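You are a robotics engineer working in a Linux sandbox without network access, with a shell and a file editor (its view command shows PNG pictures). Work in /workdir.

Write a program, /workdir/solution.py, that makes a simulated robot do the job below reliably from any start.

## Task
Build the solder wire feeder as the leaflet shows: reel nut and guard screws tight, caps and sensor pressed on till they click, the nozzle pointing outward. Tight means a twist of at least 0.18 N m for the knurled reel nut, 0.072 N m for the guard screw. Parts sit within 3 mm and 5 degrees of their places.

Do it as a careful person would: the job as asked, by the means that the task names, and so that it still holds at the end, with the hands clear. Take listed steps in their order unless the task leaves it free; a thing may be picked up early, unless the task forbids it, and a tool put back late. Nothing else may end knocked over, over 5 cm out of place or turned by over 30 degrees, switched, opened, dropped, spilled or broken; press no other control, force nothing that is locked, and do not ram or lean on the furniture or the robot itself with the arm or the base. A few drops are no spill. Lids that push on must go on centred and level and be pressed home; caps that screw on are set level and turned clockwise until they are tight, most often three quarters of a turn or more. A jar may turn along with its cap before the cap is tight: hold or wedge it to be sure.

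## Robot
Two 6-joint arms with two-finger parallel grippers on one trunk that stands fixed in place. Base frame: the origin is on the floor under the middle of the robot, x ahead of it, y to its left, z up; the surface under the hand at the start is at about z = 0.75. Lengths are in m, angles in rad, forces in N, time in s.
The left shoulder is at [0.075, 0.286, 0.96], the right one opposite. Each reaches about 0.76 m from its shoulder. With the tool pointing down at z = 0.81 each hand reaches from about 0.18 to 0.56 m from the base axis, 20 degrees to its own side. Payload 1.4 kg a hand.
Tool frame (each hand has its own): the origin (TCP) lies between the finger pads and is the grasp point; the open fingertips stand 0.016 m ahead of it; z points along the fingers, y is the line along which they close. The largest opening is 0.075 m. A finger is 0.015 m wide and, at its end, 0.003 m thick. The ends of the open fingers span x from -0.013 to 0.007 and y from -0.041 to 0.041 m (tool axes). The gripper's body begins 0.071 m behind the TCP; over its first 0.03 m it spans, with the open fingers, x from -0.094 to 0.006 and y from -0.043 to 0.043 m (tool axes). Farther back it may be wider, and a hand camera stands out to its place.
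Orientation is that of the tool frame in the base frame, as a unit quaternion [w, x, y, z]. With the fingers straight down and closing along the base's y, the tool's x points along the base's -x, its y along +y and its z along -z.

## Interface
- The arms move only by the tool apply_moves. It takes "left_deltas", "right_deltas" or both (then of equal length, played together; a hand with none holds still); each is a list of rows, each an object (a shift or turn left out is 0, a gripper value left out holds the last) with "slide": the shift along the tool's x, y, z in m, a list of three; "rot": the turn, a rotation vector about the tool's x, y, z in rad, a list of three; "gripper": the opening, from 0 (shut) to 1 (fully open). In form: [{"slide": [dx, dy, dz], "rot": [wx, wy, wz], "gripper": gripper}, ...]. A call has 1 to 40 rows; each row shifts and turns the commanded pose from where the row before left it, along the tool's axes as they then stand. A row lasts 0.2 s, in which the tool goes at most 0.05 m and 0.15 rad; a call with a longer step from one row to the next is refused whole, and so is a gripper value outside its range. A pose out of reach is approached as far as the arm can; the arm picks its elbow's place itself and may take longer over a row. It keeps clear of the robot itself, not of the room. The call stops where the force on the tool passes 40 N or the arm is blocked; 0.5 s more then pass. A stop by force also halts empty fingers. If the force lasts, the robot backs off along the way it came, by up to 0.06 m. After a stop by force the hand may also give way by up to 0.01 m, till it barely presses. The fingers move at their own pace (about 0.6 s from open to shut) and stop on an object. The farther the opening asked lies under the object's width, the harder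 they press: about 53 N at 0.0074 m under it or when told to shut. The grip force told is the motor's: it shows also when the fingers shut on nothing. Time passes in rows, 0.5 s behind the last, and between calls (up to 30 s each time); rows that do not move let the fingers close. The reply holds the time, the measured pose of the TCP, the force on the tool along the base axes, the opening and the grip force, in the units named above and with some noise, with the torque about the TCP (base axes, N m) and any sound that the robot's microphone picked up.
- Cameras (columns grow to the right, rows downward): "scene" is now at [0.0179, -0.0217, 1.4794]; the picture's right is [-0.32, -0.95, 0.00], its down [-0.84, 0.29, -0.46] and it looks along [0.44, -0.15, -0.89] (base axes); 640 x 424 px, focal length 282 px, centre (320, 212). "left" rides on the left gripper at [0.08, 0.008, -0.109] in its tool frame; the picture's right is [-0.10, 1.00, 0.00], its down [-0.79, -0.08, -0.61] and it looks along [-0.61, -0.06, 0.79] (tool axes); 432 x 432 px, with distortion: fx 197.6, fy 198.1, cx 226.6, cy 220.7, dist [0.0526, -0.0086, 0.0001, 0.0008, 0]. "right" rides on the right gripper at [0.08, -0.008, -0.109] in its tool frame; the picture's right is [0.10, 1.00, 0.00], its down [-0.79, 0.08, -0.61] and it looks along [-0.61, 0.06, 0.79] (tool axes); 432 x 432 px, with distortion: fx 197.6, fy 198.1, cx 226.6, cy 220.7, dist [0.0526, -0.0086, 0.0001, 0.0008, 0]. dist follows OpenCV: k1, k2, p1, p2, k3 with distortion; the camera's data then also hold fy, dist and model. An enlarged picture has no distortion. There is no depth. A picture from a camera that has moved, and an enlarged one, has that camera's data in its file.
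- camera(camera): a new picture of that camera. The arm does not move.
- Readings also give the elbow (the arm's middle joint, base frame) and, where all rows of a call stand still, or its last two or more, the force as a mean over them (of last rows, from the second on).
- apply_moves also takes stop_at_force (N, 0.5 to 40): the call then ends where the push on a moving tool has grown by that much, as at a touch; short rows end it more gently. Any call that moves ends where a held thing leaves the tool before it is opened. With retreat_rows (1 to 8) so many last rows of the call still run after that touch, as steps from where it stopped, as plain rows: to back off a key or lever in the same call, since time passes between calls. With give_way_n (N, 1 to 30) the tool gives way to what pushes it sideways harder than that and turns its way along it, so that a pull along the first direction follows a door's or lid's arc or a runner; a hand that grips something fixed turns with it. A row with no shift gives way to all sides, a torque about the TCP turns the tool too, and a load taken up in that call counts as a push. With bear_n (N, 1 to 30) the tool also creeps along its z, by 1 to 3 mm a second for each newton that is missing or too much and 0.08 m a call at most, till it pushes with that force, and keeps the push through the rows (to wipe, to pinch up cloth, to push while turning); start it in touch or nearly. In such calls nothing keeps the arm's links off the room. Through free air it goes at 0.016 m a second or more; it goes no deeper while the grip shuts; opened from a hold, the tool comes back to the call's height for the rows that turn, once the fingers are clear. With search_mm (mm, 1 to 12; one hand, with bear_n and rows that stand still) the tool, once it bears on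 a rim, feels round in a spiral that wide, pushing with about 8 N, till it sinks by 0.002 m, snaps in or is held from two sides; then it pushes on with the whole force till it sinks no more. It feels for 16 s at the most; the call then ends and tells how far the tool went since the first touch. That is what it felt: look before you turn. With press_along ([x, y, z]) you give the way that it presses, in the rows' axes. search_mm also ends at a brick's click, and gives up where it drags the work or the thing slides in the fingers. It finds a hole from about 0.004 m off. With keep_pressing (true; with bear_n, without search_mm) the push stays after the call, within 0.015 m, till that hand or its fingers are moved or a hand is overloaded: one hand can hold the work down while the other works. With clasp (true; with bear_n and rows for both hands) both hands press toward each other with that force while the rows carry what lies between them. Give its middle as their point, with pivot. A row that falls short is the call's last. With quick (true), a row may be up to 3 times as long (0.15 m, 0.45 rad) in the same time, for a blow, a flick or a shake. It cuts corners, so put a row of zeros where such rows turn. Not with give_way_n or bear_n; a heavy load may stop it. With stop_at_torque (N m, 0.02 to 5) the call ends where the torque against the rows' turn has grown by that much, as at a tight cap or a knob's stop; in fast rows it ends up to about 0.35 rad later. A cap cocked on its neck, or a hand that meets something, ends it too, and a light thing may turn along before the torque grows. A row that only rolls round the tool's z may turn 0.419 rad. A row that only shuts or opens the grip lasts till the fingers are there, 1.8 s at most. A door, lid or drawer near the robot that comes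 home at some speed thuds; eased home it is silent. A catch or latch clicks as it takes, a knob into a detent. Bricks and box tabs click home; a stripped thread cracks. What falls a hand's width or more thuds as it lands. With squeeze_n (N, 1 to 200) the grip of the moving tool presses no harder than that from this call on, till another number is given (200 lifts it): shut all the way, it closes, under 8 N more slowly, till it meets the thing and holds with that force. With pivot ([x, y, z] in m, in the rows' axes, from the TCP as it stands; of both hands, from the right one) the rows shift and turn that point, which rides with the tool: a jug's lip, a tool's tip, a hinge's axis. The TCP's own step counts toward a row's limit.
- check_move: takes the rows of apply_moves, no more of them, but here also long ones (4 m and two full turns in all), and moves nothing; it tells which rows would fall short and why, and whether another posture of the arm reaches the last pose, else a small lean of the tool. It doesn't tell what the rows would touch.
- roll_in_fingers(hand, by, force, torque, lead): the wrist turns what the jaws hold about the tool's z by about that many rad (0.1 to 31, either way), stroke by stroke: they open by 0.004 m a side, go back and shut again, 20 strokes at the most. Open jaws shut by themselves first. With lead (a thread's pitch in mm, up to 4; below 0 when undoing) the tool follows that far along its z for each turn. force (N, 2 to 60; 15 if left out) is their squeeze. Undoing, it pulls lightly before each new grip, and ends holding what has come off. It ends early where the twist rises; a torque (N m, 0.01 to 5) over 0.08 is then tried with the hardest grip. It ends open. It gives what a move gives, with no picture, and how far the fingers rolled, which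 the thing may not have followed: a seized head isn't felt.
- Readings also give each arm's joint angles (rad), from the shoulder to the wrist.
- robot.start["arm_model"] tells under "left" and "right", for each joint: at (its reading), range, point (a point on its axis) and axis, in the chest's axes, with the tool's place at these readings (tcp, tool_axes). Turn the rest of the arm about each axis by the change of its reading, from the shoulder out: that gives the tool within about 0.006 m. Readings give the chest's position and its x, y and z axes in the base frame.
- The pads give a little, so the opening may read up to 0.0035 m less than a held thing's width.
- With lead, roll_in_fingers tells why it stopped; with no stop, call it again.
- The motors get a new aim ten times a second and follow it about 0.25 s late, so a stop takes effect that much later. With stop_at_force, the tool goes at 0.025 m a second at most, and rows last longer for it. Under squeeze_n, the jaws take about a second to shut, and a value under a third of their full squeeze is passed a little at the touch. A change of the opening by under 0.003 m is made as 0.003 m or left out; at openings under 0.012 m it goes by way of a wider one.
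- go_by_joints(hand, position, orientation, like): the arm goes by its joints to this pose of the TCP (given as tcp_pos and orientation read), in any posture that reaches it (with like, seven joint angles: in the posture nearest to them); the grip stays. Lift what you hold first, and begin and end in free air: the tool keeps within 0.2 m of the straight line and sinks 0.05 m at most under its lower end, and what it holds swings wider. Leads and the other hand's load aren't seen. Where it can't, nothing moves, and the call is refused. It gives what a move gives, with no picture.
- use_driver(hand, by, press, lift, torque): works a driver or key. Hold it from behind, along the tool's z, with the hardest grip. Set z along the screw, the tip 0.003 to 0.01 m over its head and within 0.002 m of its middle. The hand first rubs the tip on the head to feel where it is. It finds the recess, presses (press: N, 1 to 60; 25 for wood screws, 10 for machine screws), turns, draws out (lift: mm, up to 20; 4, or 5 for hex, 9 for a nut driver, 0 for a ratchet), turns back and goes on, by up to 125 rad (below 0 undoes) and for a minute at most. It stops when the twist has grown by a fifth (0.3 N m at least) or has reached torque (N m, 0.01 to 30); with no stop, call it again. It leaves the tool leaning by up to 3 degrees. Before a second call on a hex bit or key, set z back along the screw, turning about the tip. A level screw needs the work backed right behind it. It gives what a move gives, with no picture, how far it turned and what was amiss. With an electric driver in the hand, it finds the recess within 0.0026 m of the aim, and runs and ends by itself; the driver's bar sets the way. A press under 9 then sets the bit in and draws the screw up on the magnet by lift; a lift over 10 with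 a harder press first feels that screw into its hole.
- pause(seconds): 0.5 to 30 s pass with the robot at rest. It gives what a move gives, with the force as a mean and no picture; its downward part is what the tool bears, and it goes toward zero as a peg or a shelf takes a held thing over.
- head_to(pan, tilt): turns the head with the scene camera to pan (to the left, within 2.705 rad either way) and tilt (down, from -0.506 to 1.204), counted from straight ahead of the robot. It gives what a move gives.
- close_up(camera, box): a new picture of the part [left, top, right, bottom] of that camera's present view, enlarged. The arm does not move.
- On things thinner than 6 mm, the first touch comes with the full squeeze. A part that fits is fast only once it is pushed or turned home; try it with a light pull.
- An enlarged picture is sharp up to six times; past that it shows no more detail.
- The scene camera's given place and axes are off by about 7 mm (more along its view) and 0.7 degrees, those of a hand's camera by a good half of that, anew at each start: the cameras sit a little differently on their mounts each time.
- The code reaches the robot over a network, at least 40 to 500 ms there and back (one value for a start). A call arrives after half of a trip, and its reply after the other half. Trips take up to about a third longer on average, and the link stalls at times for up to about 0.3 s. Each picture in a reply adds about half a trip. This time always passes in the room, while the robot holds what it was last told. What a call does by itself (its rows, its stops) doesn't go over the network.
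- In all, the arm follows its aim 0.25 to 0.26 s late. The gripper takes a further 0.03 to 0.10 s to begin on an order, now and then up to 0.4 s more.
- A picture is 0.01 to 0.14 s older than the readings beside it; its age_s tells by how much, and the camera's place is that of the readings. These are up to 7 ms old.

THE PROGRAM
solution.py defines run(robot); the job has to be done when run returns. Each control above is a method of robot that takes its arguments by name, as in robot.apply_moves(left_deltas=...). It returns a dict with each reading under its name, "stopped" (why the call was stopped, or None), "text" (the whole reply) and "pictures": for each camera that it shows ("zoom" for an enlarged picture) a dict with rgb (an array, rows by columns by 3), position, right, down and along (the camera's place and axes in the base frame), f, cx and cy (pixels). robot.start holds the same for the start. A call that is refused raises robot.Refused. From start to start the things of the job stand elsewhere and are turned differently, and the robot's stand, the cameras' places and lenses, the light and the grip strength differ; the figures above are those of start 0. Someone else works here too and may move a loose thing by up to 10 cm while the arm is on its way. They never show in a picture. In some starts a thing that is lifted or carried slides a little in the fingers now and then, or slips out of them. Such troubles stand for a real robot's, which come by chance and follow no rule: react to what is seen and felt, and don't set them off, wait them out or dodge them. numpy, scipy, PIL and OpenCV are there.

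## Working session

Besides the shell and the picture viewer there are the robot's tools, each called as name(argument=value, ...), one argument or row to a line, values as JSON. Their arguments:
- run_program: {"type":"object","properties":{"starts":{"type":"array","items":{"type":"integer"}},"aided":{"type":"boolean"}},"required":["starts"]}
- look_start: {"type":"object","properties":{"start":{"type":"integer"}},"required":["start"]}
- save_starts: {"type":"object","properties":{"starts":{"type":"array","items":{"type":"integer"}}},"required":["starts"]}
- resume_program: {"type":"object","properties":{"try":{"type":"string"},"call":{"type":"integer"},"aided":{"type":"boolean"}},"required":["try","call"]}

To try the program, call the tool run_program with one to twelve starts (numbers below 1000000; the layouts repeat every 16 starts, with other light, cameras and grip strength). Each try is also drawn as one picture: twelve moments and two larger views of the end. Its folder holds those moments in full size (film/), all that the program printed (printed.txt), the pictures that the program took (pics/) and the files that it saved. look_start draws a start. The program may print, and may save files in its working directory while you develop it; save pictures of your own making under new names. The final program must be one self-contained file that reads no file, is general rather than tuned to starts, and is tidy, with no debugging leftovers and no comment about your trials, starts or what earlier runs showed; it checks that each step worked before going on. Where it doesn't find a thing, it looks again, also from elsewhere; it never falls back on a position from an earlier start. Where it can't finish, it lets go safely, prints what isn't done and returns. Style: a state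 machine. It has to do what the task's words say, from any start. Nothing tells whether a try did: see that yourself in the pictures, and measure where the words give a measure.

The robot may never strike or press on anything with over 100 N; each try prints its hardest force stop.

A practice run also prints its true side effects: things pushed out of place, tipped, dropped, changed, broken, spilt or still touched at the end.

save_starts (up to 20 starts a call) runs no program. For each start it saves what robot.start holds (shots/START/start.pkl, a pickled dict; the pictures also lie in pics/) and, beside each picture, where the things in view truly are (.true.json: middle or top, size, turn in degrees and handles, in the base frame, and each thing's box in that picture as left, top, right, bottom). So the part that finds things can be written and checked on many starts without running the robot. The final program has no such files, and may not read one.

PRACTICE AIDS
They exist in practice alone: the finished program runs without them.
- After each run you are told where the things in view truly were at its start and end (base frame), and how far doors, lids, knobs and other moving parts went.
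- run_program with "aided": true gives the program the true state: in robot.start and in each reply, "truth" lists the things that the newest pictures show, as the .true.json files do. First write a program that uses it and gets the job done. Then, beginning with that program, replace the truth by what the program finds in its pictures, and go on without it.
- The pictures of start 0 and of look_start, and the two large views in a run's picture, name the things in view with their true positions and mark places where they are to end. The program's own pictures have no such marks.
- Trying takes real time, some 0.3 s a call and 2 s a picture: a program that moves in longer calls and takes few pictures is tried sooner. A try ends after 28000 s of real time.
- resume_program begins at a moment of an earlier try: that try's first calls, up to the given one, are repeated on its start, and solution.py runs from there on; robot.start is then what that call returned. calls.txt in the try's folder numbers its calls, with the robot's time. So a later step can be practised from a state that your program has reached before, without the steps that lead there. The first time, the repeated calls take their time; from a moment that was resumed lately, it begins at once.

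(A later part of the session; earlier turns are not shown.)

```bash
cd /workdir && cat src/i_cell.py src/h_plan.py
```

```text
# ---------------------------------------------------------------- the bench

HEAD = {"pan": -0.2, "tilt": 0.95}
AREA = (0.12, -0.72), (0.92, 0.58)


class Part:
    """A loose part."""

    def __init__(self, kind, frame):
        self.kind, self.pose = kind, frame

    @property
    def middle(self):
        return apply(self.pose, self.kind.shape.middle)


class Cell:
    """The robot and what is known of the bench, with the ways to look and to move about."""

    def __init__(self, robot):
        self.link, self.calibration = Link(robot), Calibration()
        self.arms = [Arm(self.link, name, self.calibration) for name in SIDES]
        self.scene_fix, self.stand, self.bench = np.eye(4), None, None
        self.loose, self.fitted, self.clutter = [], {}, []
        self.random = np.random.default_rng(0)

    @property
    def level(self):
        return self.calibration.level

    @property
    def chassis(self):
        return self.calibration.chassis()

    def assembly(self, but=None):
        """The chassis with the parts on it, but for threaded ones, whose heights change."""
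        return CHASSIS.carrying([(step.kind.shape, place) for step, place in self.fitted.items()
                                 if step is not but and not step.pitch])

    def threaded(self, but=None):
        return [(step.kind.shape, self.chassis @ place, MM) for step, place in self.fitted.items()
                if step is not but and step.pitch]

    def on_bench(self, but=None):
        stand = [] if self.stand is None else [(TOOL_STAND, self.stand, MM)]
        return stand + [(part.kind.shape, part.pose, MM) for part in self.loose if part is not but]

    def things(self, but=None):
        return [(self.assembly(but), self.chassis, MM)] + self.threaded(but) + self.on_bench(but)

    def relief(self, but=None):
        return Relief(self.level, slabs_of(self.things(but) + [(TRUNK, TRUNK_POSE)]) + self.clutter)

    def scene_picture(self):
        """The scene camera's picture, four times enlarged, its middle put together from close-ups."""
        whole = self.link("camera", camera="scene")["pictures"]["scene"]
        rgb = np.float32(cv2.resize(whole["rgb"], None, fx=4, fy=4, interpolation=cv2.INTER_CUBIC))
        for top, left in product((70, 176, 282), (80, 240, 400)):
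            tile = self.link("close_up", camera="scene", box=[left, top, left + 160, top + 106])["pictures"]["zoom"]
            patch = rgb[4 * top:4 * top + 424, 4 * left:4 * left + 640]
            dim = (patch.max(2) < 190) & (tile["rgb"].max(2) < 190)
            patch[:] = tile["rgb"] * ((patch[dim].sum() + 1) / (tile["rgb"][dim].sum() + 1))
        return dict(whole, rgb=rgb, f=4 * whole["f"], cx=4 * whole["cx"], cy=4 * whole["cy"])

    def from_above(self, picture):
        view = View(picture, self.scene_fix @ camera_pose(picture))
        return [view.from_above(*AREA, self.level, step) for step in (3 * MM, 0.8 * MM)]

    def hiding_places(self, view, left):
        """Points on the bench, each with the odds that a part there is missed in this view."""
        x, y = np.meshgrid(*(np.arange(low + 0.01, high - 0.01, 0.01) for low, high in zip(*AREA)))
        points = np.array([point for point in np.c_[x.ravel(), y.ravel(), 0 * x.ravel() + self.level] if within_reach(point)])
        small = np.zeros(left.shape, np.uint8)
        cv2.fillPoly(small, [patch for patch in blobs(left, 6) if np.ptp(patch, axis=0).max() < 130], 1)
        column, row = np.int32(view.pixel(points)).T
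        odds = np.select([mask[row, column] for mask in (
            ~view.cover([self.bench]), grown(small, 8), view.mask(self.things(), 8))], [0, 4, 1], 0.05)
        odds *= np.exp(-(norm(points - self.chassis[:3, 3], axis=1) / 0.3) ** 2)
        odds *= Relief(self.level, slabs_of(self.things())).height(points, 1) < self.level + MM
        points[:, 2] = self.relief().height(points, 1) + 2 * MM
        keep = (odds > 0) & (points[:, 2] < self.level + 0.03)
        return points[keep], odds[keep]

    def park(self, arm):
        if abs(arm.joints - PARKED).max() > 0.1:
            arm.travel(self.relief().route(arm, PARKED, arm.width))

    def go(self, arm, goal, opening=None):
        """Bring a hand to a pose round what is in the way, the other being parked; true if it got there."""
        for other in self.arms:
            if other is not arm:
                self.park(other)
        legs = self.relief().route(arm, arm.nearest(goal), max(arm.width, opening or 0))
        if not arm.travel(legs, opening, 0.8 if arm.holding else 1.0):
            return False
        return gap(arm.tool, goal)[0] < 0.006 or arm.settle(goal, 0.005, 0.005)

    def vantage(self, arm, points, earlier=()):
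        """A pose from which a hand's camera sees most of these points, unlike the earlier ones, and which it sees."""
        count, relief = 4000, self.relief()
        tools = pointing(self.random.uniform(-pi, pi, count), self.random.uniform(-0.3, 0.7, count))
        tools[:, :2, 3] = points[:, :2].mean(0) + self.random.normal(0, 0.11, (count, 2))
        tools[:, 2, 3] = points[:, 2].mean() + self.random.uniform(0.09, 0.18, count)
        cost = strain(arm, tools)
        tools, cost = tools[cost < 1.2], cost[cost < 1.2]
        hand = apply(tools, np.vstack([BODY, fingers(FULLY_OPEN)[::3]]))
        clear = ~relief.hit(hand, 24) & ~relief.hit(limb_points(arm, arm.solve(tools)), 24)
        tools, cost = tools[clear], cost[clear]
        if not len(tools):
            return None, np.zeros(len(points), bool)
        cameras = tools @ arm.mount
        seen = apply(inv(cameras), points)
        flat, distance = seen[..., :2] / seen[..., 2:].clip(1e-3), norm(seen, axis=-1)
        shown = (abs(flat[..., 0]) < 0.85) & (flat[..., 1] > -0.9) & (flat[..., 1] < 0.1)
        rays = unit(cameras[:, None, :3, 3] - points)
        shown &= ~relief.hit(points[:, None] + rays[:, :, None] * np.geomspace(0.006, 0.14, 14)[:, None], 1)
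        worth = 4 * (shown / (1 + (distance / 0.3) ** 2)).mean(1) - 0.5 * cost
        if len(earlier):
            worth += 0.6 * norm(arm.solve(tools)[:, None] - earlier, axis=-1).min(1).clip(0, 2) * shown.mean(1)
        return tools[worth.argmax()], shown[worth.argmax()]

    def sight_chassis(self, arm, around, span, but=None):
        """Look at the chassis round these points and learn from it; its pose as seen from here, or None.

        but is a step whose part may not sit where it should."""
        view, expected, shape = arm.look(around), self.chassis, self.assembly(but)
        others = arm.in_hand() + self.threaded() + self.on_bench()
        if but in self.fitted:
            others.append((but.kind.shape, expected @ self.fitted[but], 2 * MM))
        leeway, fits = (span / 2,) * 3 + (2.5 * span,) * 3, []
        for start in (expected, slide_match(view, shape, expected, others, span)[0]):
            rough = Fit([view], shape, start, leeway, others, reach=np.clip(500 * span, 5, 16))
            fits.append(Fit([view], shape, rough.pose, leeway, others, expected=start, reach=4))
        fit = max(fits, key=lambda one: one.quality)
        if fit.quality < (0.48 if span < 0.01 else 0.55) or fit.length < 250:
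            return None
        seen = inv(arm.tool) @ fit.pose
        self.calibration.learn(arm, fit)
        return arm.tool @ seen

    def sight_place(self, arm, step):
        """The chassis as seen round the place of a step, or None."""
        around = apply(step.place(self.chassis, max(step.entry / 2, 0.01)), circle(150, 0, sides=8) * MM)
        sighted = self.sight_chassis(arm, around, 0.008, step)
        return self.sight_chassis(arm, apply(self.chassis, CHASSIS.cloud), 0.03, step) if sighted is None else sighted

    def sight_part(self, arm, part, span, level, doubt):
        """Look at a loose part, in whatever rest it lies on about that level; the view, if it showed it."""
        kind, others = part.kind, [arm.jaws()] + self.things(part)
        frame = grounded(kind.shape, part.pose, level)
        view = arm.look(apply(frame, kind.shape.cloud), span + 2 * MM)
        score, seen = fit_lying(view, kind, frame, span, others, 6)
        for rest in kind.rests:
            if score < 0.62 and rest[2, :3] @ frame[2, :3] < 0.98:
                other, place = fit_lying(view, kind, shift(*part.middle[:2], level) @ rest, span, others, 6)
                score, seen = max((score, seen), (other - 0.1, place), key=lambda one: one[0])
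        if score < 0.4:
            return None
        part.pose = kind.nearest_turn(tempered(view, kind.shape, seen, standing(view, kind.shape, seen, level), doubt), frame)
        return view

    def sight_held(self, arm):
        """Look how the held part sits in the fingers."""
        shape, expected = arm.holding.shape, arm.tool @ arm.held
        view = arm.look(apply(expected, shape.cloud), 0.011)
        fit = fit_held(view, arm.holding, expected, arm.tool, [arm.jaws()])
        if fit.quality > 0.45:
            arm.held = inv(arm.tool) @ tempered(view, shape, fit.pose, expected, 0 if arm.holding is SCREW else 1.2 * MM)

    def sight_profile(self, arm):
        """Show a held screw to the head from the side, against the bare bench; true if that told how it sits."""
        picture, relief = self.link("camera", camera="scene")["pictures"]["scene"], self.relief()
        whole, tools = View(picture, self.scene_fix @ camera_pose(picture)), []
        for *place, swing in product(np.arange(0.24, 0.34, 0.03), np.arange(-0.25, 0.26, 0.03), (1.05, 1.1, 1.15), (-0.5, 0, 0.5)):
            across = arm.side * unit(whole.eye - place)
            sideways = unit(np.cross(across, (0, arm.side, 0)))
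            tools.append(pose(np.c_[sideways, across, np.cross(sideways, across)], place) @ ry(swing))
        tools = np.array(tools)
        pixels = whole.pixel(apply(tools, (0, 0, 0.015)))
        behind = np.stack([whole.on_level(pixels, self.level + height) for height in (0.006, 0.04, 0.08, 0.12)], 1)
        cost = relief.cost(arm, tools, arm.width, 0) + 3 * norm(tools[:, :3, 3] - whole.eye, axis=1)
        cost += 0.1 * norm(arm.solve(tools) - PARKED, axis=1) + np.where(whole.holds(pixels, 55), 0, np.inf)
        cost += sum(relief.hit(behind, margin) for margin in (6, 12, 24))
        cost += [2 * (cv2.pointPolygonTest(np.float32(self.bench[:, :2]), spot[:2], True) < 0.04) for spot in behind[:, 0]]
        for _ in range(3):
            goal = tools[cost.argmin()]
            cost += 3 * (norm(tools[:, :3, 3] - goal[:3, 3], axis=1) < 0.06)
            if not self.go(arm, goal):
                return False
            u, v = np.int32(whole.pixel(arm.tool[:3, 3])).clip(53, whole.size - 53).tolist()
            picture = self.link("close_up", camera="scene", box=[u - 53, v - 35, u + 53, v + 35])["pictures"]["zoom"]
            seen = fit_profile(View(picture, whole.camera), arm.tool @ arm.held, *arm.jaws()[:2])
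            if seen is not None:
                held = inv(arm.tool) @ seen
                arm.held = shift(y=(arm.held - held)[1, 3]) @ held
                return True
        return False

    def sight_fitted(self, arm, step):
        """The chassis as seen from here, and the pose on it of a step's part, or None if that isn't seen in its place."""
        chassis, shape = self.sight_place(arm, step), step.kind.shape
        if chassis is None:
            return None, None
        place = chassis @ self.fitted[step]
        view = arm.look(apply(place, shape.cloud), 0.012)
        fit = fit_in_place(view, step, place, arm.in_hand() + self.things(step))
        print("   seated %.2f" % fit.quality, delta(fit.pose, place, np.zeros(3), place[:3, :3]))
        keep_view("check", view, pose=fit.pose, q=fit.quality, **fit.args)
        return chassis, inv(chassis) @ fit.pose if fit.quality > 0.45 else None

    def sight_guard(self, arm, step):
        """The chassis as seen from here, and how far the guard's hole for a screw is off its post: not at all
        if the guard sits true, None if it isn't seen."""
        chassis, guard = self.sight_fitted(arm, GUARD_PLATE)
        if guard is None:
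            return chassis, None
        moved, mouth = guard @ inv(self.fitted[GUARD_PLATE]), step.place(np.eye(4), step.entry)[:3, 3]
        off = chassis[:3, :3] @ (apply(moved, mouth) - mouth) * (1, 1, 0)
        print("   mouth", off * 1000)
        return chassis, off * (norm(off) > 1.7 * MM or norm(rotvec(moved)[:2]) > 0.07)

    def reach_round(self, arm, part, grip, view):
        """Lower the open fingers round a part; true if they got there.

        Beside a low part they feel for the bench first, whose level tells how far off in the view the part lies."""
        cloud, opening = apply(part.pose, part.kind.shape.cloud)[:, 2], arm.width
        tips = apply(part.pose @ grip, fingers(opening, FINGERTIP))[:, 2].min()
        if not arm.settle(shift(z=min(cloud.max() + 4 * MM - tips, PICK_RISE)) @ part.pose @ grip, 1.5 * MM, 3 * MM):
            return False
        if tips - cloud.min() < 4.5 * MM:
            arm.glide(shift(z=6 * MM) @ part.pose @ grip)
            level = arm.touch_down()
            print("touch", level - self.level, level - cloud.min(), arm.reading("ft_force"))
            if level - cloud.min() > 0.007:
                return False
            part.pose = standing(view, part.kind.shape, part.pose, level)
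            arm.glide(shift(z=2.5 * MM) @ arm.tool)
            if part.kind is SCREW:
                before = part.pose
                return (self.sight_part(arm, part, 0.006, level, 0.5 * MM) is not None and gap(before, part.pose)[1] < 0.4
                        and arm.settle(part.pose @ grip, 0.6 * MM, MM, 4))
        return arm.settle(part.pose @ grip, 1.3 * MM, MM)
# ---------------------------------------------------------------- planning the moves of a part

TILTS = radians([-30, -20, -10, 0, 10, 20, 28, 35, 40, 44])
FINGER_GAP = 4.5 * MM
PICK_RISE = 0.035
STAGING_COST = 2.5


def pinch(centre, azimuth, tilt, tips, lean=0.0, opening=0.0):
    """Tool poses that have the ends of the pads about a point and the lowest fingertip at that height."""
    tool = rz(azimuth) @ rx(lean) @ pointing(0, tilt)
    across = np.clip(1.5 + 6.5 * np.asarray(tilt), -3, 6.3)[..., None] * MM
    tool[..., :3, 3] = centre - across * tool[..., :3, 0] - 15 * MM * tool[..., :3, 2]
    tool[..., 2, 3] += tips - apply(tool, fingers(opening, FINGERTIP))[..., 2].min(-1)
    return tool


class Grips:
    """The ways to hold a kind of part in one rest: tool poses in the part's frame, the widths held and their costs."""

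    def __init__(self, kind, up):
        self.kind, self.up, self.rest = kind, up, kind.resting(up)
        tools, widths, tolls = [], [], []
        for rank, line, width, place in kind.closings(up):
            centre = apply(self.rest, place)
            tips = max(centre[2] - 5 * MM, 0.8 * MM)
            for side, tilt in product((pi / 2, -pi / 2), TILTS):
                tool = inv(self.rest) @ pinch(centre, heading(self.rest[:3, :3] @ line) + side, tilt, tips)
                if not kind.shape.juts_into(apply(tool, fingers(width + 2 * MM))):
                    tools.append(tool)
                    widths.append(width)
                    tolls.append((0, 0.2, 1)[min(rank, 2)] + 4 * (kind is SCREW) * max(tilt - 0.35, 0))
        self.poses, self.widths, self.tolls = np.array(tools).reshape(-1, 4, 4), np.array(widths), np.array(tolls)

    def set_down(self, up):
        """Which grips can stand the part in that rest, and the part's poses as they let go, leaning if need be."""
        rest, chosen, leaning = self.kind.resting(up), [], []
        for index, tool in enumerate(rest @ self.poses):
            tilt = np.arctan2(-tool[2, 0], -tool[2, 2])
            lean = tilt - np.clip(tilt, TILTS[0], max(TILTS[-1], 0.7 + tool[2, 3] / 0.15))
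            frame = pose(rot(lean * tool[:3, 1])) @ rest
            if abs(tool[2, 1]) < 0.05 and abs(lean) < 0.6 * self.kind.steadiness(up, tool[:3, 1]) + 1e-3:
                chosen.append(index)
                leaning.append(grounded(self.kind.shape, frame, 0.0))
        return np.array(chosen, int), np.array(leaning).reshape(-1, 4, 4)


class Move:
    """One carry: the arm, its grip, and where the part goes; rest is how it will lie if that is on the bench.

    askew is a pose from which the fingers take the part at a slant, so that it shifts as they close."""

    def __init__(self, cost, arm=None, grip=None, width=0.0, goal=None, rest=None, askew=None):
        self.cost, self.arm, self.grip, self.width = cost, arm, grip, width
        self.goal, self.rest, self.askew = goal, rest, askew

    @property
    def opening(self):
        return self.width + 2 * FINGER_GAP

    @property
    def approach(self):
        return self.grip if self.askew is None else self.askew


class Planner:
    """Finds the next carry that brings a part to one of its goals, by way of spots on the bench where needed.

    barred lists the poses, as (arm, tool pose), at which something has gone wrong."""

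    def __init__(self, arms, relief, kind, goals, rise, spots, barred=()):
        self.arms, self.relief, self.kind, self.goals, self.rise = arms, relief, kind, goals, rise
        self.spots, self.barred = spots, barred

    def bar(self, arm, tools):
        """What each pose costs for being like one that has gone wrong."""
        return sum(1.5 * (norm(tools[..., :3, 3] - tool[:3, 3], axis=-1) < 0.02) * (norm(tools - tool, axis=(-2, -1)) < 0.5)
                   for other, tool in self.barred if other is arm)

    def cost(self, arm, tools, opening, rise):
        return self.relief.cost(arm, tools, opening, rise) + self.bar(arm, tools)

    def costs(self, arm, frames, grips, rise, chosen=slice(None)):
        """Per frame of the part and per grip."""
        tools, widths = frames @ grips.poses[chosen], grips.widths[chosen]
        cost = np.full(tools.shape[:2], np.inf)
        for width in np.unique(widths):
            same = widths == width
            cost[:, same] = self.cost(arm, tools[:, same], width + 2 * FINGER_GAP, rise)
        return cost + grips.tolls[chosen] / 2 + 0.25 * np.arccos(-tools[..., 2, 2].clip(-1, 1))

    def mounting(self, arm, grips):
        """Per grip, the best move that ends at a goal."""
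        if not len(self.goals):
            return [Move(np.inf)] * len(grips.poses)
        cost = self.costs(arm, self.goals[:, None], grips, self.rise)
        tilts = np.arccos(-(self.goals[0] @ grips.poses)[:, 2, 2].clip(-1, 1))
        cost += self.kind.tilt_cost * tilts ** 2 + self.want_of_turn(cost)
        return [Move(column.min(), arm, grip, width, self.goals[column.argmin()])
                for column, grip, width in zip(cost.T, grips.poses, grips.widths)]

    def want_of_turn(self, cost):
        """What it costs at each goal that the hand can't turn on clockwise from there, as the nut needs."""
        return (self.kind is NUT) * np.mean([np.roll(cost, k, axis=0) > 3 for k in range(1, 10)], axis=0) * 3

    def places(self, up):
        same_all_round = self.kind.folds == ROUND and abs(up[2]) > 0.9
        yaws = rz(radians(np.arange(0, 1 if same_all_round else 60 if self.kind.folds == 6 else 360, 20)))
        return np.array([shift(*spot) @ yaw for spot in self.spots for yaw in yaws])

    def plan(self, frame):
        """The first move of the cheapest way from that pose."""
        ups = self.kind.rests_from(frame[2, :3])
        grips = [Grips(self.kind, up) for up in ups]
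        onward = {(arm, 0): self.mounting(arm, grips[0]) for arm in self.arms}
        here = {arm: self.costs(arm, frame[None, None], grips[0], PICK_RISE)[0] for arm in self.arms}

        def best():
            cost, move = min(((cost + move.cost, move) for arm in self.arms
                              for cost, move in zip(here[arm], onward[arm, 0])),
                             key=lambda one: one[0], default=(np.inf, Move(np.inf)))
            return Move(cost, move.arm, move.grip, move.width, move.goal, move.rest)

        if best().cost > STAGING_COST + 1 and len(self.spots):
            onward.update({(arm, k): self.mounting(arm, grips[k]) for arm in self.arms for k in range(1, len(ups))})
            self.add_staging(grips, onward)
        return best()

    def add_staging(self, grips, onward):
        """Improve the moves onward from each grip by those that set the part down and take it anew."""
        places = [self.places(one.up) for one in grips]
        take = {(arm, k): self.costs(arm, (places[k] @ one.rest)[:, None], one, PICK_RISE)
                for arm in self.arms for k, one in enumerate(grips)}
        puts = []
        for (k, one), (j, other) in product(enumerate(grips), repeat=2):
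            chosen, leaning = one.set_down(other.up)
            if len(chosen) and (j == k or other.up[2] > one.up[2] + 0.1):
                lean = np.arccos((leaning[:, 2, :3] @ other.up).clip(-1, 1))
                for arm in self.arms:
                    cost = take[arm, k] if j == k else self.costs(arm, places[j][:, None] @ leaning, one, PICK_RISE, chosen)
                    puts.append((arm, k, j, chosen, leaning, cost + STAGING_COST + 2 * lean))
        for _ in range(3):
            worth = [np.min([(take[arm, k] + [move.cost for move in onward[arm, k]]).min(1, initial=np.inf)
                             for arm in self.arms], axis=0) for k in range(len(grips))]
            for arm, k, j, chosen, leaning, cost in puts:
                for index, frame, column in zip(chosen, leaning, cost.T + worth[j]):
                    if column.min() < onward[arm, k][index].cost:
                        place = places[j][column.argmin()]
                        onward[arm, k][index] = Move(column.min(), arm, grips[k].poses[index], grips[k].widths[index],
                                                     place @ frame, place @ grips[j].rest)

    def snatch(self, frame, whole):
        """The best grip that merely gets the part out of an awkward place: askew, leaning, or so far to one side
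        that a finger sweeps the part in.

        whole is the relief with the part itself in it."""
        random, level, moves = np.random.default_rng(len(self.barred)), self.relief.level, [Move(np.inf)]
        closings = self.kind.closings(self.kind.rests_from(frame[2, :3])[0])
        height, count = apply(frame, self.kind.shape.cloud)[:, 2].max() - level, 100000 // len(closings)
        for (rank, line, width, place), spare in product(closings, np.array([-3, 2, 9, 22, 40]) * MM):
            centre, opening = apply(frame, place), min(width + spare + 2 * FINGER_GAP, FULLY_OPEN)
            azimuth = heading(frame[:3, :3] @ line) + random.choice((pi / 2, -pi / 2), count)
            yaw, lean = random.normal(0, (0.4, 0.2), (count, 2)).T
            tilt = random.uniform(TILTS[0] - 0.1, TILTS[-1] + 0.1, count).clip(TILTS[0], TILTS[-1])
            tips = level + 0.8 * MM + 0.6 * height * random.random(count) ** 2
            aside = random.uniform(-1, 1, count) * max((opening - width) / 2 - FINGER_GAP, 0)
            tools = pinch(centre + aside[:, None] * apply(rz(azimuth + yaw), Y), azimuth + yaw, tilt, tips, lean, opening)
            upper = (tips - level + ((opening + width) / 2 + abs(aside)) * sin(abs(lean))) / height
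            toll = 2 * abs(yaw) + 3 * abs(lean) + 6 * upper ** 2 + 40 * abs(aside)
            sound = (upper < 0.62) & (abs(yaw) < 0.8)
            for closing in np.arange(width, opening, 5 * MM):
                sound[sound] = ~self.relief.hit(apply(tools[sound], fingers(closing, FINGERTIP)), 1)
            for arm in self.arms:
                cost = toll + np.where(sound, self.bar(arm, tools), np.inf)
                cost[sound] += whole.cost(arm, tools[sound], opening, PICK_RISE)
                k = cost.argmin()
                grip = inv(frame) @ pinch(centre, azimuth[k], tilt[k], tips[k])
                moves.append(Move(cost[k] + 2 * STAGING_COST + 0.3 * rank + (12 * spare if spare > 0 else 0.5), arm, grip, width + spare,
                                  askew=inv(frame) @ tools[k]))
        return min(moves, key=lambda move: move.cost)

    def mount_as_held(self, move):
        """The best move to a goal with the part as it now sits in the fingers."""
        arm, grip = move.arm, inv(move.arm.held)
        tools = self.goals @ grip
        cost = self.cost(arm, shift(z=2 * MM) @ tools, move.opening, self.rise)
        cost += self.want_of_turn(cost) + [gap(tool, move.goal @ move.grip)[1] for tool in tools]
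        return Move(cost.min(), arm, grip, move.width, self.goals[cost.argmin()])

    def put_down(self, move, up):
        """The best move that sets the part on the bench as it now sits in the fingers; it lay with that axis up."""
        arm, shape, moves = move.arm, self.kind.shape, [Move(np.inf)]
        places = np.array([shift(*spot) @ yaw for spot in self.spots for yaw in rz(radians(np.arange(0, 360, 20)))])
        for tilt, rest in product(TILTS, self.kind.rests_from(up)) if len(places) else ():
            tool = pointing(0, tilt)
            cloud, middle = apply(tool @ arm.held, shape.cloud), apply(tool @ arm.held, shape.middle)
            low = min(cloud[:, 2].min(), apply(tool, FINGER)[:, 2].min() - MM)
            tools = places @ shift(-middle[0], -middle[1], -low) @ tool
            cost = self.cost(arm, tools, move.opening, PICK_RISE) + 4 * norm(tools[:, :3, 3] - arm.tool[:3, 3], axis=1)
            goal = tools[cost.argmin()] @ arm.held
            lying = turned(goal, pose(turn_onto(goal[:3, :3] @ rest, UP)), apply(goal, shape.middle))
            lying = grounded(shape, lying, self.relief.level)
            moves.append(Move(cost.min() + 8 * gap(goal, lying)[1], arm, inv(arm.held), move.width, goal, lying))
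        return min(moves, key=lambda one: one.cost)


class Turning:
    """The longest clockwise stroke that an arm can make, at one tilt, about the vertical through a point."""

    def __init__(self, arm, relief, point, width, tilt):
        self.arm, self.point, self.width, self.tool = arm, point, width, pinch(2 * MM * UP, 0, tilt, 0)
        self.opening, self.done, self.snug = width + 2 * FINGER_GAP, 0.0, False
        step = radians(5)
        azimuths = -step * np.arange(72)
        free = relief.cost(arm, shift(*point + 4.5 * MM * UP) @ rz(azimuths) @ self.tool, self.opening, 0.025) < 2.5
        runs = [np.argmin(np.r_[np.roll(free, -k), False]) for k in range(72)]
        reach = step * (max(runs) - 1)
        self.span = min(reach - 2 * step, radians(200))
        self.first = azimuths[np.argmax(runs)] - (reach - self.span) / 2
        self.worth = self.span - abs(tilt) if self.span > 0.3 else -np.inf

    def at(self, angle, rise=0.0):
        return shift(*self.point + rise * UP) @ rz(self.first - angle) @ self.tool

    def angle(self):
        """How far into the stroke the hand stands."""
        return wrap(self.first - heading((self.arm.tool @ inv(self.tool))[:, 0]) - self.span / 2) + self.span / 2

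    def arc(self, angles, rises):
        return self.arm.nearest(np.array([self.at(*place) for place in zip(np.linspace(*angles, 24), np.linspace(*rises, 24))]))


def free_spots(relief, bench, radius, count=12):
    """Places on the bench with room for a part, spread over where the hands work best."""
    x, y = np.meshgrid(np.arange(0.22, 0.53, 0.01), np.arange(-0.56, 0.5, 0.01))
    spots = np.c_[x.ravel(), y.ravel(), 0 * x.ravel() + relief.level]
    taken = relief.layers[6] > relief.level + MM
    room = cv2.distanceTransform(np.uint8(~taken), cv2.DIST_L2, 5) * relief.CELLS[6]
    room = room[tuple(np.int32((spots[:, :2] - relief.CORNER) / relief.CELLS[6]).T)] - radius
    inland = np.array([cv2.pointPolygonTest(np.float32(bench[:, :2]), spot[:2], True) for spot in spots]) - radius
    worth = room.clip(None, 0.05) + inland.clip(None, 0.06) / 2 - norm((spots[:, :2] - (0.3, 0)) * (0.3, 0.1), axis=1)
    worth[(room < 0.008) | (inland < 0.02)] = -np.inf
    chosen = []
    while len(chosen) < count and worth.max() > -np.inf:
        chosen.append(spots[worth.argmax()])
        worth[norm(spots - chosen[-1], axis=1) < 0.07] = -np.inf
    return chosen
```

```bash
cd /workdir && cat src/e_find.py src/d_models.py
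```

```text
# ---------------------------------------------------------------- finding things

def sweep(view, shape, frame, yaws, span, others=()):
    """The places near a pose where a shape matches at each of some turns about its origin, best first."""
    found = [slide_match(view, shape, turned(frame, rz(yaw), frame[:3, 3]), others, span) for yaw in yaws]
    return [frame for frame, _ in sorted(found, key=lambda match: -match[1])]


def best_fit(view, shape, guesses, leeway, span, others=(), reach=10):
    fits = []
    for guess in guesses:
        start, _ = slide_match(view, shape, guess, others, span)
        rough = Fit([view], shape, start, leeway, others, reach=reach)
        fits.append(Fit([view], shape, rough.pose, leeway, others, expected=start, reach=4))
    return max(fits, key=lambda fit: fit.quality)


SURVEY_LEEWAY = (0.02, 0.02, 0.012, 0.012, 0.012, 0.1)


def find_chassis(coarse, fine, level, shape, others, before=None):
    """The chassis anywhere on the bench; if it was seen before, it is still about the same way round."""
    middle = coarse.on_level(coarse.size / 2, level)
    plates = sweep(coarse, DECK_PLATE, shift(*middle), radians(np.arange(0, 180, 3)), 0.65)[:2]
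    guesses = [plate @ rz(yaw) for plate in plates for yaw in (0, pi)]
    if before is not None:
        guesses = [before] + [guess for guess in guesses if gap(guess, before)[1] < pi / 2]
    return best_fit(fine, shape, guesses, SURVEY_LEEWAY, 0.01, others)


def find_tool_stand(coarse, fine, level):
    yellow = blobs((coarse.tints[..., 1] > 0.9) & (coarse.tints[..., 0] > -0.4), 100)
    if not yellow:
        return None
    driver = coarse.on_level(yellow[0].mean(0), level + 0.17) - 0.17 * UP
    guesses = sweep(coarse, TOOL_STAND, shift(*driver), radians(np.arange(0, 360, 5)), 0.04)[:2]
    return best_fit(fine, TOOL_STAND, guesses, SURVEY_LEEWAY, 0.01)


def bench_outline(view, level):
    """The corners of the convex part of the bench top that this view shows."""
    patches = blobs(grown(grown(view.green, -3), 3), 0.03 * view.green.size)
    return view.on_level(cv2.convexHull(np.vstack(patches))[:, 0], level)


def colour_of(view, inside):
    """The tints of the pixels inside that aren't bench, against those of the bench around them."""
    own, around = inside & ~view.green, view.green & ~inside
    if own.sum() < 6 or around.sum() < 6:
        return None
    return np.median(view.tints[own], axis=0) - np.median(view.tints[around], axis=0)


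def likeness(view, kind, fit, others, leniency):
    """How well a part lying on the bench in the fitted pose explains the picture, from 0 to 1."""
    part, mm = [(kind.shape, fit.pose)], view.scale(fit.pose[:3, 3]) * MM
    inside, known = view.mask(part, -0.4 * mm), view.mask(others, 1.5 * mm)
    ring = view.mask(part, 3.5 * mm) & ~view.mask(part, 1.5 * mm) & ~known
    if (inside & ~known).sum() > 0.25 * inside.sum():
        inside &= ~known
    colour = colour_of(view, inside)
    if colour is None or not ring.any():
        return 0.0
    filled = min(1.0, (~view.green[inside]).mean() / 0.65)
    shown = min(1.0, fit.length / (view.outline(kind.shape, fit.pose)[3].sum() + 1) / 0.5)
    return fit.quality * filled * shown * view.green[ring].mean() / (1 + (kind.mismatch(colour) / leniency) ** 4)


def best_cover(view, image, stencil_of, frame, span, axis, turns, toll=0.0):
    """A screw, shifted across the line of sight and turned about an axis, where its stencil covers most of an image."""
    middle = apply(frame, SCREW.shape.middle)
    mm, pixel = view.scale(middle) * MM, view.pixel(middle)
    low = np.int32(pixel - 14 * mm)
    near = View(dict(rgb=np.zeros((int(28 * mm),) * 2), f=view.f, cx=0.5, cy=0.5), view.camera)
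    near.centre = view.centre - low
    column, row = np.meshgrid(*map(np.arange, view.size))
    allowed = np.hypot(column - pixel[0], row - pixel[1]) < span / MM * mm + 1

    def match(turn):
        start = turned(frame, pose(rot(turn * axis)), middle)
        score = cv2.filter2D(np.float32(image), -1, stencil_of(near, start), anchor=(np.int32(pixel) - low).tolist(),
                             borderType=cv2.BORDER_CONSTANT)
        _, best, _, place = cv2.minMaxLoc(np.float32(score * allowed))
        return best - toll * turn ** 2, turn, shift(*view.camera[:3, :2] @ (place - np.int32(pixel)) / mm * MM) @ start

    best = max(map(match, radians(turns)), key=lambda one: one[0])
    for step in radians((7, 3.5, 1.7)):
        best = max(best, match(best[1] - step), match(best[1] + step), key=lambda one: one[0])
    return best[0], best[2]


def fit_screw(view, frame, span, others):
    """A screw's sides mirror the bench, so its grey core is matched instead of its edges: its likeness and pose."""
    mm = view.scale(frame[:3, 3]) * MM

    def stencil_of(near, place):
        core, whole = near.mask([(SCREW_CORE, place)]), near.mask([(SCREW.shape, place)])
        return (core + 0.3 * (whole & ~core) - 1.2 * (grown(whole, 3 * mm) & ~grown(whole, 0.6 * mm))) / core.sum()

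    grey = cv2.GaussianBlur((1 - view.greenness) * ~view.mask(others, mm), (0, 0), 0.3 * mm)
    return best_cover(view, grey, stencil_of, frame, span, UP, np.arange(0, 360, 15) if abs(frame[2, 2]) < 0.9 else [0])


def fit_profile(view, expected, jaws, tool):
    """The pose of a held screw that is seen against the bench along the closing line, or None."""
    fingers = best_fit(view, jaws, [tool], (0.006,) * 3 + (0.03,) * 3, 0.018, reach=8)
    view.camera = tool @ PROFILE_SHIFT @ inv(fingers.pose) @ view.camera
    mm = view.scale(tool[:3, 3]) * MM
    beside = ~view.mask([(jaws, tool @ PROFILE_SHIFT)], 0.6 * mm)
    _, frame = best_cover(view, (0.65 - view.greenness) * beside, lambda near, place: near.mask([(SCREW.shape, place)]) / mm ** 2,
                          expected, 0.008, tool[:3, 1], np.arange(-45, 46, 9), 3)
    inside, around = (view.mask([(SCREW.shape, frame)], grow * mm) & beside for grow in (0, 4))
    shown, stray = (inside & ~view.green).sum() / mm ** 2, (around & ~inside & ~view.green).sum() / mm ** 2
    print("   profile %.2f" % fingers.quality, shown, stray, delta(frame, expected, np.zeros(3), tool[:3, :3]))
    return frame if fingers.quality > 0.55 and shown > 6 + 2 * stray else None


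def fit_lying(view, kind, frame, span, others, leniency=3):
    """A part near that pose on the bench, at whatever turn: its likeness, with that leniency on colour, and pose."""
    middle, level = apply(frame, kind.shape.middle), apply(frame, kind.shape.cloud)[:, 2].min()
    half = (kind.shape.radius + span + 0.008) * view.scale(middle)
    view = view.cut(view.pixel(middle) - half, view.pixel(middle) + half)
    if kind is SCREW:
        score, place = fit_screw(view, frame, span, others)
        return score, standing(view, kind.shape, place, level)
    matches = [slide_match(view, kind.shape, turned(frame, rz(yaw), middle), others, span) for yaw in kind.yaws(frame)]
    likeliest = [match for match, _ in sorted(matches, key=lambda one: -one[1])[:3]]
    leeway = (0.01, 0.01, 0.003, 0.008, 0.008, 1e-4 if kind.folds == ROUND and upright(frame) else 0.2)
    reach, fits = np.clip(1.5 * MM * view.scale(middle), 3, 10), []
    for guess in [standing(view, kind.shape, match, level) for match in likeliest] + [likeliest[0], matches[0][0]]:
        start, _ = slide_match(view, kind.shape, guess, others, 0.002)
        expected = standing(view, kind.shape, start, level)
        rough = Fit([view], kind.shape, start, leeway, others, expected, reach=reach)
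        fits.append(Fit([view], kind.shape, rough.pose, leeway, others, expected, reach=4))
    fit = max(fits, key=lambda one: one.merit)
    return likeness(view, kind, fit, others, leniency), fit.pose


def fit_held(view, kind, expected, tool, others):
    """A part between the fingers: near where it is expected, or wherever it has slid or swung to."""
    def refined(start, slide, swing):
        skew = 0.06 if kind is SCREW else 0.008
        leeway = (slide, 0.0005, slide, skew, swing, 0.05 if kind.folds == 6 else skew)
        rough = Fit([view], kind.shape, start, leeway, others, axes=tool[:3, :3], reach=14)
        fit = Fit([view], kind.shape, rough.pose, leeway, others, start, tool[:3, :3], reach=4)
        return fit.quality + slide_match(view, kind.shape, fit.pose, others, 0.0)[1], fit

    pads, across = apply(tool, (0, 0, 0.01)), tool[:3, 1]
    askew = np.cross(across, expected[:3, 2])
    swung = [turned(expected, pose(rot(swing * across + skew * askew)), pads)
             for skew in radians((0, 7, -7)[:3 if kind is SCREW else 1]) for swing in radians(np.arange(-40, 41, 8))]
    matches = [slide_match(view, kind.shape, frame, others, 0.008, across) for frame in swung]
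    plain = [refined(frame, 0.002, 0.02) for frame in (expected, matches[5][0])]
    slid = [refined(frame, 0.004, 0.1) for frame, _ in sorted(matches, key=lambda one: -one[1])[:3]]
    toll = 1.0 if kind is SCREW else 0.5
    slid = [(worth - 0.08 - toll * abs(rotvec(fit.pose @ inv(expected)) @ across), fit) for worth, fit in slid]
    _, fit = max(plain + slid, key=lambda one: one[0])
    fit.pose = expected @ kind.nearest_turn(inv(expected) @ fit.pose, np.eye(4))
    return fit


def fit_in_place(view, step, frame, others):
    """The part of a step near that pose: too high or too low, or, if it is the guard, rocked on its posts."""
    shape, fits = step.kind.shape, []
    starts = [shift(z=rise * MM) @ frame for rise in range(-6 if step.pitch else 0, 11, 2)]
    leeway = (0.0007, 0.0007, 0.004, 0.02, 0.02, 0.03)
    if step is GUARD_PLATE:
        starts += [frame @ turned(np.eye(4), ry(side * angle), (side * 4 * MM, 0, 2.5 * MM))
                   for side, angle in product((1, -1), radians(np.arange(4, 33, 4)))]
        leeway = (0.0007, 0.0007, 0.001, 0.02, 0.05, 0.03)
    for start in sorted(starts, key=lambda start: -slide_match(view, shape, start, others, 0.0015)[1])[:3]:
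        rough = Fit([view], shape, start, leeway, others, axes=frame[:3, :3], reach=12)
        fits.append(Fit([view], shape, rough.pose, leeway, others, start, frame[:3, :3], reach=4))
    return max(fits, key=lambda fit: fit.quality)


def grounded(shape, frame, level):
    """That pose, raised or lowered till the shape stands on that level."""
    return shift(z=level - apply(frame, shape.cloud)[:, 2].min()) @ frame


def standing(view, shape, frame, level):
    """That pose, slid along the line of sight till the shape stands on that level."""
    ray = apply(frame, shape.middle) - view.eye
    return shift(*ray * (level - apply(frame, shape.cloud)[:, 2].min()) / min(ray[2], -0.01)) @ frame


def tempered(view, shape, fitted, expected, doubt):
    """A fitted pose, slid along the line of sight toward an expected one: a small thing's size tells its distance badly."""
    ray, miss = apply(fitted, shape.middle) - view.eye, apply(expected, shape.middle) - apply(fitted, shape.middle)
    blur, way = norm(ray) * 0.1 * MM / shape.radius, unit(ray)
    doubt += 0.6 * norm(np.cross(miss, way))
    return shift(*way * (miss @ way) * blur ** 2 / (blur ** 2 + doubt ** 2)) @ fitted


def within_reach(point):
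    return min(norm(point[:2] - shoulder(side)[:2]) for side in (1, -1)) < 0.72 and abs(point[1]) < 0.68


def find_parts(view, kinds, bench, others):
    """The parts of these kinds on the bench outline, as (likeness, kind, pose), and the mask of what is left."""
    level, found, others, tried = bench[0, 2], [], list(others), set()
    mm = view.scale(view.on_level(view.size / 2, level)) * MM
    for _ in range(2):
        left = view.cover([bench], -1.5 * mm) & ~view.green & ~view.mask(others, 2 * mm)
        for patch in blobs(left, 12 * mm ** 2):
            if patch.tobytes() in tried or np.ptp(patch, axis=0).max() > 150 * mm or not within_reach(
                    view.on_level(patch.mean(0), level)):
                continue
            tried.add(patch.tobytes())
            best = max(readings_of(view, kinds, patch, level, others), key=lambda one: one[0], default=(0,))
            if best[0] > 0.4:
                found.append(best)
                others.append((best[1].shape, best[2], 0.0))
    return sorted(found, key=lambda one: -one[0]), left & ~view.mask(others, 2 * mm)


def readings_of(view, kinds, patch, level, others):
    """What a patch in the picture may be."""
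    low, high = patch.min(0), patch.max(0)
    near = view.cut(low - 25, high + 25)
    inside = cv2.fillPoly(np.zeros(near.green.shape, np.uint8), [np.int32(patch + near.centre - view.centre)], 1)
    colour = colour_of(near, inside > 0)
    for kind in kinds:
        if colour is None or kind.mismatch(colour) > 4:
            continue
        for rank, rest in enumerate(kind.rests):
            height = apply(rest, kind.shape.middle)[2]
            frame = shift(*view.on_level((low + high) / 2, level + height) - apply(rest, kind.shape.middle)) @ rest
            size = cv2.contourArea(cv2.convexHull(np.float32(view.pixel(apply(frame, kind.shape.cloud)))))
            if 0.2 < inside.sum() / size < 2.5:
                span = abs(norm(high - low) / 2 / view.scale(frame[:3, 3]) - kind.shape.radius) + 0.005
                score, place = fit_lying(view, kind, frame, span, others)
                yield score - 0.08 * (rank > 0), kind, place
                if score > 0.7:
                    break


# ---------------------------------------------------------------- the kit (mm)

DECK = 46
SPINDLE, CONNECTOR, INLET_POCKET, NOZZLE_POCKET = (-76, 0), (-24, 0), (10, 0), (84, 0)
ROUND_SHAFT, HEX_SHAFT = (46, -12.3), (46, 12.3)
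POSTS = (46, -36), (46, 36)


def chassis_shape():
    solids = [np.vstack([rectangle(230, 96, DECK - 0.8, corner=5), rectangle(228.4, 94.4, DECK, corner=4.2)]),
              cylinder(28, DECK, DECK + 2, SPINDLE), cylinder(16, DECK, DECK + 54.5, SPINDLE, 1),
              cylinder(8, DECK + 52.5, DECK + 66, SPINDLE, 1), block(7.7, 13.6, DECK, DECK + 8, CONNECTOR, 0.8)]
    marks = [rectangle(16.2, 24.2, DECK, at) for at in (INLET_POCKET, NOZZLE_POCKET)]
    marks.append(circle(6, DECK + 66.01, SPINDLE))
    for shaft, post in zip((ROUND_SHAFT, HEX_SHAFT), POSTS):
        solids += [cylinder(14, DECK, DECK + 4, shaft), cylinder(7, DECK, DECK + 23.5, shaft, 1),
                   np.vstack([circle(10, DECK, post), cylinder(10, DECK, DECK + 32.5, post, 1)])]
        marks += [circle(5.3, DECK + 32.5, post), circle(5, DECK + 23.5, shaft)]
    return Shape(solids, marks, [block(226, 92, 0, DECK - 2)], spacing=1.5)


def finger_shape(side):
    """One finger in the tool frame, with the jaws shut."""
    seam = [(-30.1, 0.7, -10.8), (4.8, 0.7, -10.8), (5.2, 2, -10.8), (5.2, 7.7, -10.8), (-26.1, 5.7, -10.8)]
    tip = [(4.8, -0.1, 16), (-5.5, -0.1, 16), (5.1, 1.3, 16.7), (5.1, 2.9, 16.7), (-5.5, 2.9, 16.1), (-18.5, 0.3, 4.2)]
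    root = [(-52.7, 1.6, -40), (4.8, 1.6, -40), (5.2, 2.9, -40), (5.2, 19.8, -40), (-48.7, 13.8, -40)]
    return [np.array(seam + end) * (1, side, 1) + (3.7, 0, -1.5) for end in (tip, root)]


@lru_cache(64)
def jaws_shape(width):
    """The fingers at an opening in mm; their bases and the gripper's body only hide things."""
    bases = [np.vstack([rectangle(72, 18, -40, (-28, side * (width / 2 + 11))),
                        rectangle(72, 38, -56, (-28, side * (width / 2 + 19))),
                        rectangle(72, 60, -71, (-28, side * (width / 2 + 5)))]) for side in (1, -1)]
    shape = Shape([solid + (0, side * width / 2, 0) for side in (1, -1) for solid in finger_shape(side)],
                  hidden=bases + [block(102, 90, -110, -60, (-43, 0))], spacing=0.7)
    shape.keep((abs(shape.point[:, 2] + 12.3 * MM) > 1e-6) & (shape.point[:, 2] > -34 * MM))
    return shape


# Seen from the side, the fingers' rounded outline lies this far from where the hand's camera takes them to be.
PROFILE_SHIFT = shift(1.1 * MM, 0, 0.7 * MM)


def ring_shape(diameter, height, bevel, *rims):
    marks = [circle(rim, height) for rim in rims] + [circle(rim, 0)[::-1] for rim in rims]
    return Shape([cylinder(diameter, 0, height, bevel=bevel)], marks)


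def along_x(points, z):
    """Points given about the z axis, laid along a level axis at that height."""
    return apply(shift(0, 0, z) @ ry(pi / 2), points)


CHASSIS = chassis_shape()
DECK_PLATE = Shape([block(230, 96, DECK - 1, DECK)], spacing=3)
TOOL_STAND = Shape([block(70, 191, 0, 71, (0, -42)), block(42, 42, 117, 226, (0, 0), 4, 6),
                    cylinder(29, 95, 197, (0, -83), 5, 16), block(33, 83, 0, 20, (-100, -7), 1.5),
                    block(22, 111, 0, 2, (-100, -7))], spacing=2.5)


def upright(frame):
    return frame[2, 2] > 0.9


ROUND = 24
X, Y = np.eye(3)[:2]


class Kind:
    """A kind of part, upright on its origin.

    colour: typical log ratios of green to red, green to blue and brightness, against the bench's.
    folds: in how many turned places it looks and works the same.
    holds: the line along which the fingers close (None for any diameter), the width there and the place that
    comes 5 mm behind the fingertips; the best first.
    rests: which of its axes may point up when it lies about, the usual one first.
    tilt_cost: how much it matters that the hand is upright when it is fitted."""

    def __init__(self, name, shape, colour, folds, holds, rests=(UP, X), tilt_cost=2.0):
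        self.name, self.shape, self.colour, self.folds = name, shape, np.array(colour), folds
        self.holds = [(axis, width * MM, np.array(place) * MM) for axis, width, place in holds]
        self.ups, self.tilt_cost = [unit(np.array(up, float)) for up in rests], tilt_cost
        self.rests = [self.resting(up) for up in self.ups]

    def yaws(self, frame):
        """The turns to try when looking for it in that rest."""
        return radians(np.arange(0, 360 / self.folds - 4 if upright(frame) else 360, 6 if self.shape.radius > 0.05 else 12))

    def mismatch(self, colour):
        """How far a colour is from this kind's; about 1 is usual."""
        spread = (0.09, 0.09, 0.3) + 0.2 * abs(self.colour - (-0.47, -0.11, 0)) * (1, 1, 0)
        return norm((colour - self.colour) / spread)

    def resting(self, up):
        """Its pose when it lies over the origin with that axis up."""
        frame = pose(turn_onto(up, UP)) @ shift(*-self.shape.middle)
        return shift(0, 0, -apply(frame, self.shape.cloud)[:, 2].min()) @ frame

    def nearest_turn(self, frame, other):
        """Of the poses that look the same as this one, that nearest to the other."""
        turn = frame[:3, :3].T @ other[:3, :3]
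        spin = np.arctan2(turn[1, 0] - turn[0, 1], turn[0, 0] + turn[1, 1]) * (abs(frame[2, 2]) > 0.9)
        return frame @ rz(spin if self.folds == ROUND else spin - wrap(spin, 2 * pi / self.folds))

    def closings(self, up):
        """The holds, with their ranks, whose fingers close level when it lies in that rest."""
        diameters = apply(rz(radians(np.arange(0, 180, 15))), X) if abs(up[2]) > 0.9 else [unit(np.cross(up, UP))]
        return [(rank, line, width, place) for rank, (axis, width, place) in enumerate(self.holds)
                for line in (diameters if axis is None else [axis]) if abs(line @ up) < 0.25]

    def steadiness(self, up, axis):
        """How far it can lean about a level axis in that rest and still fall back."""
        rest = self.resting(up)
        cloud = apply(rest, self.shape.cloud)
        foot = cloud[cloud[:, 2] < 0.3 * MM] @ np.cross(axis, UP)
        return np.arctan2(np.ptp(foot) / 2, apply(rest, self.shape.middle)[2])

    def rests_from(self, up):
        """The known rest nearest to that one, and those that it may be turned into on the way to upright."""
        now = max(self.ups, key=lambda other: other @ up)
        return [now] + [other for other in self.ups if other[2] > now[2] + 0.1]


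def ring(name, shape, colour, depth, folds=ROUND, **more):
    diameter = (shape.high - shape.low)[0] / MM
    return Kind(name, shape, colour, folds, [(None, diameter, (0, 0, depth))], **more)


DISC = ring("brake disc", ring_shape(40.2, 8, 0.4, 18), (-0.83, 0.21, -0.13), 6.8)
COLLAR = ring("collar", ring_shape(32.2, 10, 0.6, 18), (-0.78, -0.78, 0), 7.2)
NUT = ring("reel nut", Shape([cylinder(27.6, 2, 15, bevel=0.5), cylinder(22, 0, 2)],
                             [circle(10.3, 15), circle(26.9, 15), circle(10.3, 0)[::-1]]), (-0.48, -0.15, -0.85), 9)
PINCH_ROLLER = ring("pinch roller", ring_shape(24, 12, 0.8, 9, 14.7), (-1.2, -0.05, -0.24), 7.5)
DRIVE_ROLLER = ring("drive roller", Shape([cylinder(23.7, 0, 12, bevel=0.3)], [
    circle(11.8, 12, sides=6), circle(23.05, 12), circle(11.8, 0, sides=6)[::-1]]), (-0.63, 0.75, 0), 7.5, 6)
REEL = ring("reel", Shape([cylinder(56, 34, 36, bevel=0.3), cylinder(56, 0, 2, bevel=0.3), cylinder(47.5, 2, 34)],
                          [circle(18.2, 36), circle(18.2, 0)[::-1]]), (-0.48, -0.09, 0.7), 33)
CAP = ring("roller cap", Shape([np.vstack([circle(12.6, 0), circle(13.2, 0.3), circle(13.2, 8.9), circle(10.8, 10.1)])],
                               [circle(10.8, 10.1), circle(8.5, 0)[::-1]], spacing=0.7),
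           (-0.47, -0.11, 0.58), 7.5, rests=(UP, X, -UP))
INLET = Kind("inlet guide", Shape([block(14, 22, 0, 28, bevel=0.7, corner=0.7)],
                                  [along_x(circle(diameter, side * 7)[::side], 19.5)
                                   for diameter, side in product((7.2, 2.5), (1, -1))], boxes=1), (-0.68, 1.25, 0), 2,
             [(X, 14, (0, 0, 19)), (Y, 22, (0, 0, 19)), (UP, 28, (0, 0, 14))], (UP, X, Y, -UP))
NOZZLE = Kind("nozzle", Shape([block(14, 22, 0, 28, bevel=0.7, corner=0.7),
                               along_x(np.vstack([circle(5, 10, sides=16), circle(2.4, 30, sides=16)]), 19.5)],
                              hidden=[along_x(cylinder(9, 7, 10, sides=6), 19.5)], boxes=1), (-0.44, -0.12, -0.62), 1,
              [(Y, 22, (0, 0, 19)), (UP, 28, (0, 0, 14)), (X, 14, (0, 0, 29.5)), (X, 14, (0, 0, 6))],
              (UP, (-0.62, 0, 0.78), X, Y, -Y, (-0.3, 0, -0.95), -UP))
SENSOR = Kind("sensor", Shape([block(16, 28, 0, 12, bevel=0.7, corner=0.7)] +
                              [block(16, 10, 12, 22, (0, y), 1.1, 1.1) for y in (9, -9)],
                              [circle(3.1, 22.2, (0, y)) for y in (9, -9)], boxes=3), (-0.46, -0.14, 0.23), 2,
              [(X, 16, (0, 0, 11)), (Y, 28, (0, 0, 11)), (UP, 22, (0, 0, 11))], (X, UP, Y, -UP))
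GUARD = Kind("guard", Shape([block(46, 92, 0, 8, bevel=0.3, corner=4.7)],
                            [rectangle(28, 44.4, 8), rectangle(28, 44.4, 0)[::-1]] +
                            [circle(5.4, 8, (0, y)) for y in (36, -36)] +
                            [circle(11, 0, (0, y))[::-1] for y in (36, -36)]), (-1.0, 0.72, 0.04), 2,
             [(X, 46, (0, 0, 7)), (Y, 23.8, (0, 34.1, 7)), (Y, 23.8, (0, -34.1, 7))], (UP, X, -UP))
SCREW = Kind("guard screw", Shape([np.vstack([circle(d, z, sides=16) for d, z in ((9.1, 12), (9.1, 14.9), (7.4, 16))]),
                                   np.vstack([circle(3.3, 0), circle(4.9, 0.9), circle(4.9, 12)])],
                                  [circle(7.4, 16), circle(5.9, 16)], spacing=0.5,
                                  ridges=[circle(4.9, z, sides=16) for z in np.arange(1.4, 11.5, 0.4)]), (-0.36, -0.09, 0.06), ROUND,
             [(None, 9, (0, 0, 14.6)), (UP, 16.5, (0, 0, 8))], [(1, 0, 0.2), -UP], tilt_cost=0.6)
SCREW_CORE = Shape([cylinder(7.3, 12, 15.6, sides=16), cylinder(3.3, 0.2, 12, sides=16)], spacing=5)


class Step:
    """A part's place on the chassis. Heights are those of its foot, in mm over the deck.

    It meets the chassis at entry, where it may be off by play, is let go at release and ends at seat: by itself,
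    pressed till it clicks, or turned down a thread of that pitch to that torque with the fingertips just over floor."""

    def __init__(self, kind, at, entry, seat, play=1.8, clicks=False, release=None, floor=0, pitch=0.0, torque=0.0,
                 squeeze=0):
        self.kind, self.at, self.clicks, self.torque, self.squeeze = kind, at, clicks, torque, squeeze
        self.entry, self.seat, self.play, self.floor, self.pitch = np.multiply((entry, seat, play, floor, pitch), MM)
        self.release = self.seat if release is None else release * MM
        self.shallow = self.entry - self.release < 3.5 * MM
        self.rise = (66 * MM if at == SPINDLE else self.entry) - self.release + 0.012 + min(kind.shape.high[0], 0.014)

    def place(self, chassis, height):
        return chassis @ shift(*np.multiply((*self.at, DECK), MM)) @ shift(z=height)

    def goals(self, chassis):
        return self.place(chassis, self.release) @ rz(np.arange(self.kind.folds) * 2 * pi / self.kind.folds)


GUARD_PLATE = Step(GUARD, (46, 0), 32.5, 30, 1.0)
SCREWS = [Step(SCREW, post, 38, 26, 1.1, release=34, floor=38, pitch=0.8, torque=0.12, squeeze=25) for post in POSTS]
REEL_NUT = Step(NUT, SPINDLE, 66, 56, 1.2, release=63, floor=65, pitch=1.25, torque=0.3, squeeze=15)
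# The leaflet's order. A threaded part comes up twice: to be set on and to be tightened.
STEPS = [Step(PINCH_ROLLER, ROUND_SHAFT, 23.5, 4), Step(DRIVE_ROLLER, HEX_SHAFT, 23.5, 4, 1.2),
         Step(CAP, ROUND_SHAFT, 23.5, 16.5, 1.3, clicks=True), Step(CAP, HEX_SHAFT, 23.5, 16.5, 1.3, clicks=True),
         Step(SENSOR, CONNECTOR, 8, 0, 1.0, clicks=True), Step(INLET, INLET_POCKET, 0, -8),
         Step(NOZZLE, NOZZLE_POCKET, 0, -8), GUARD_PLATE, *SCREWS, *SCREWS,
         Step(DISC, SPINDLE, 54.5, 2), Step(REEL, SPINDLE, 54.5, 10), Step(COLLAR, SPINDLE, 54.5, 46),
         REEL_NUT, REEL_NUT]
```

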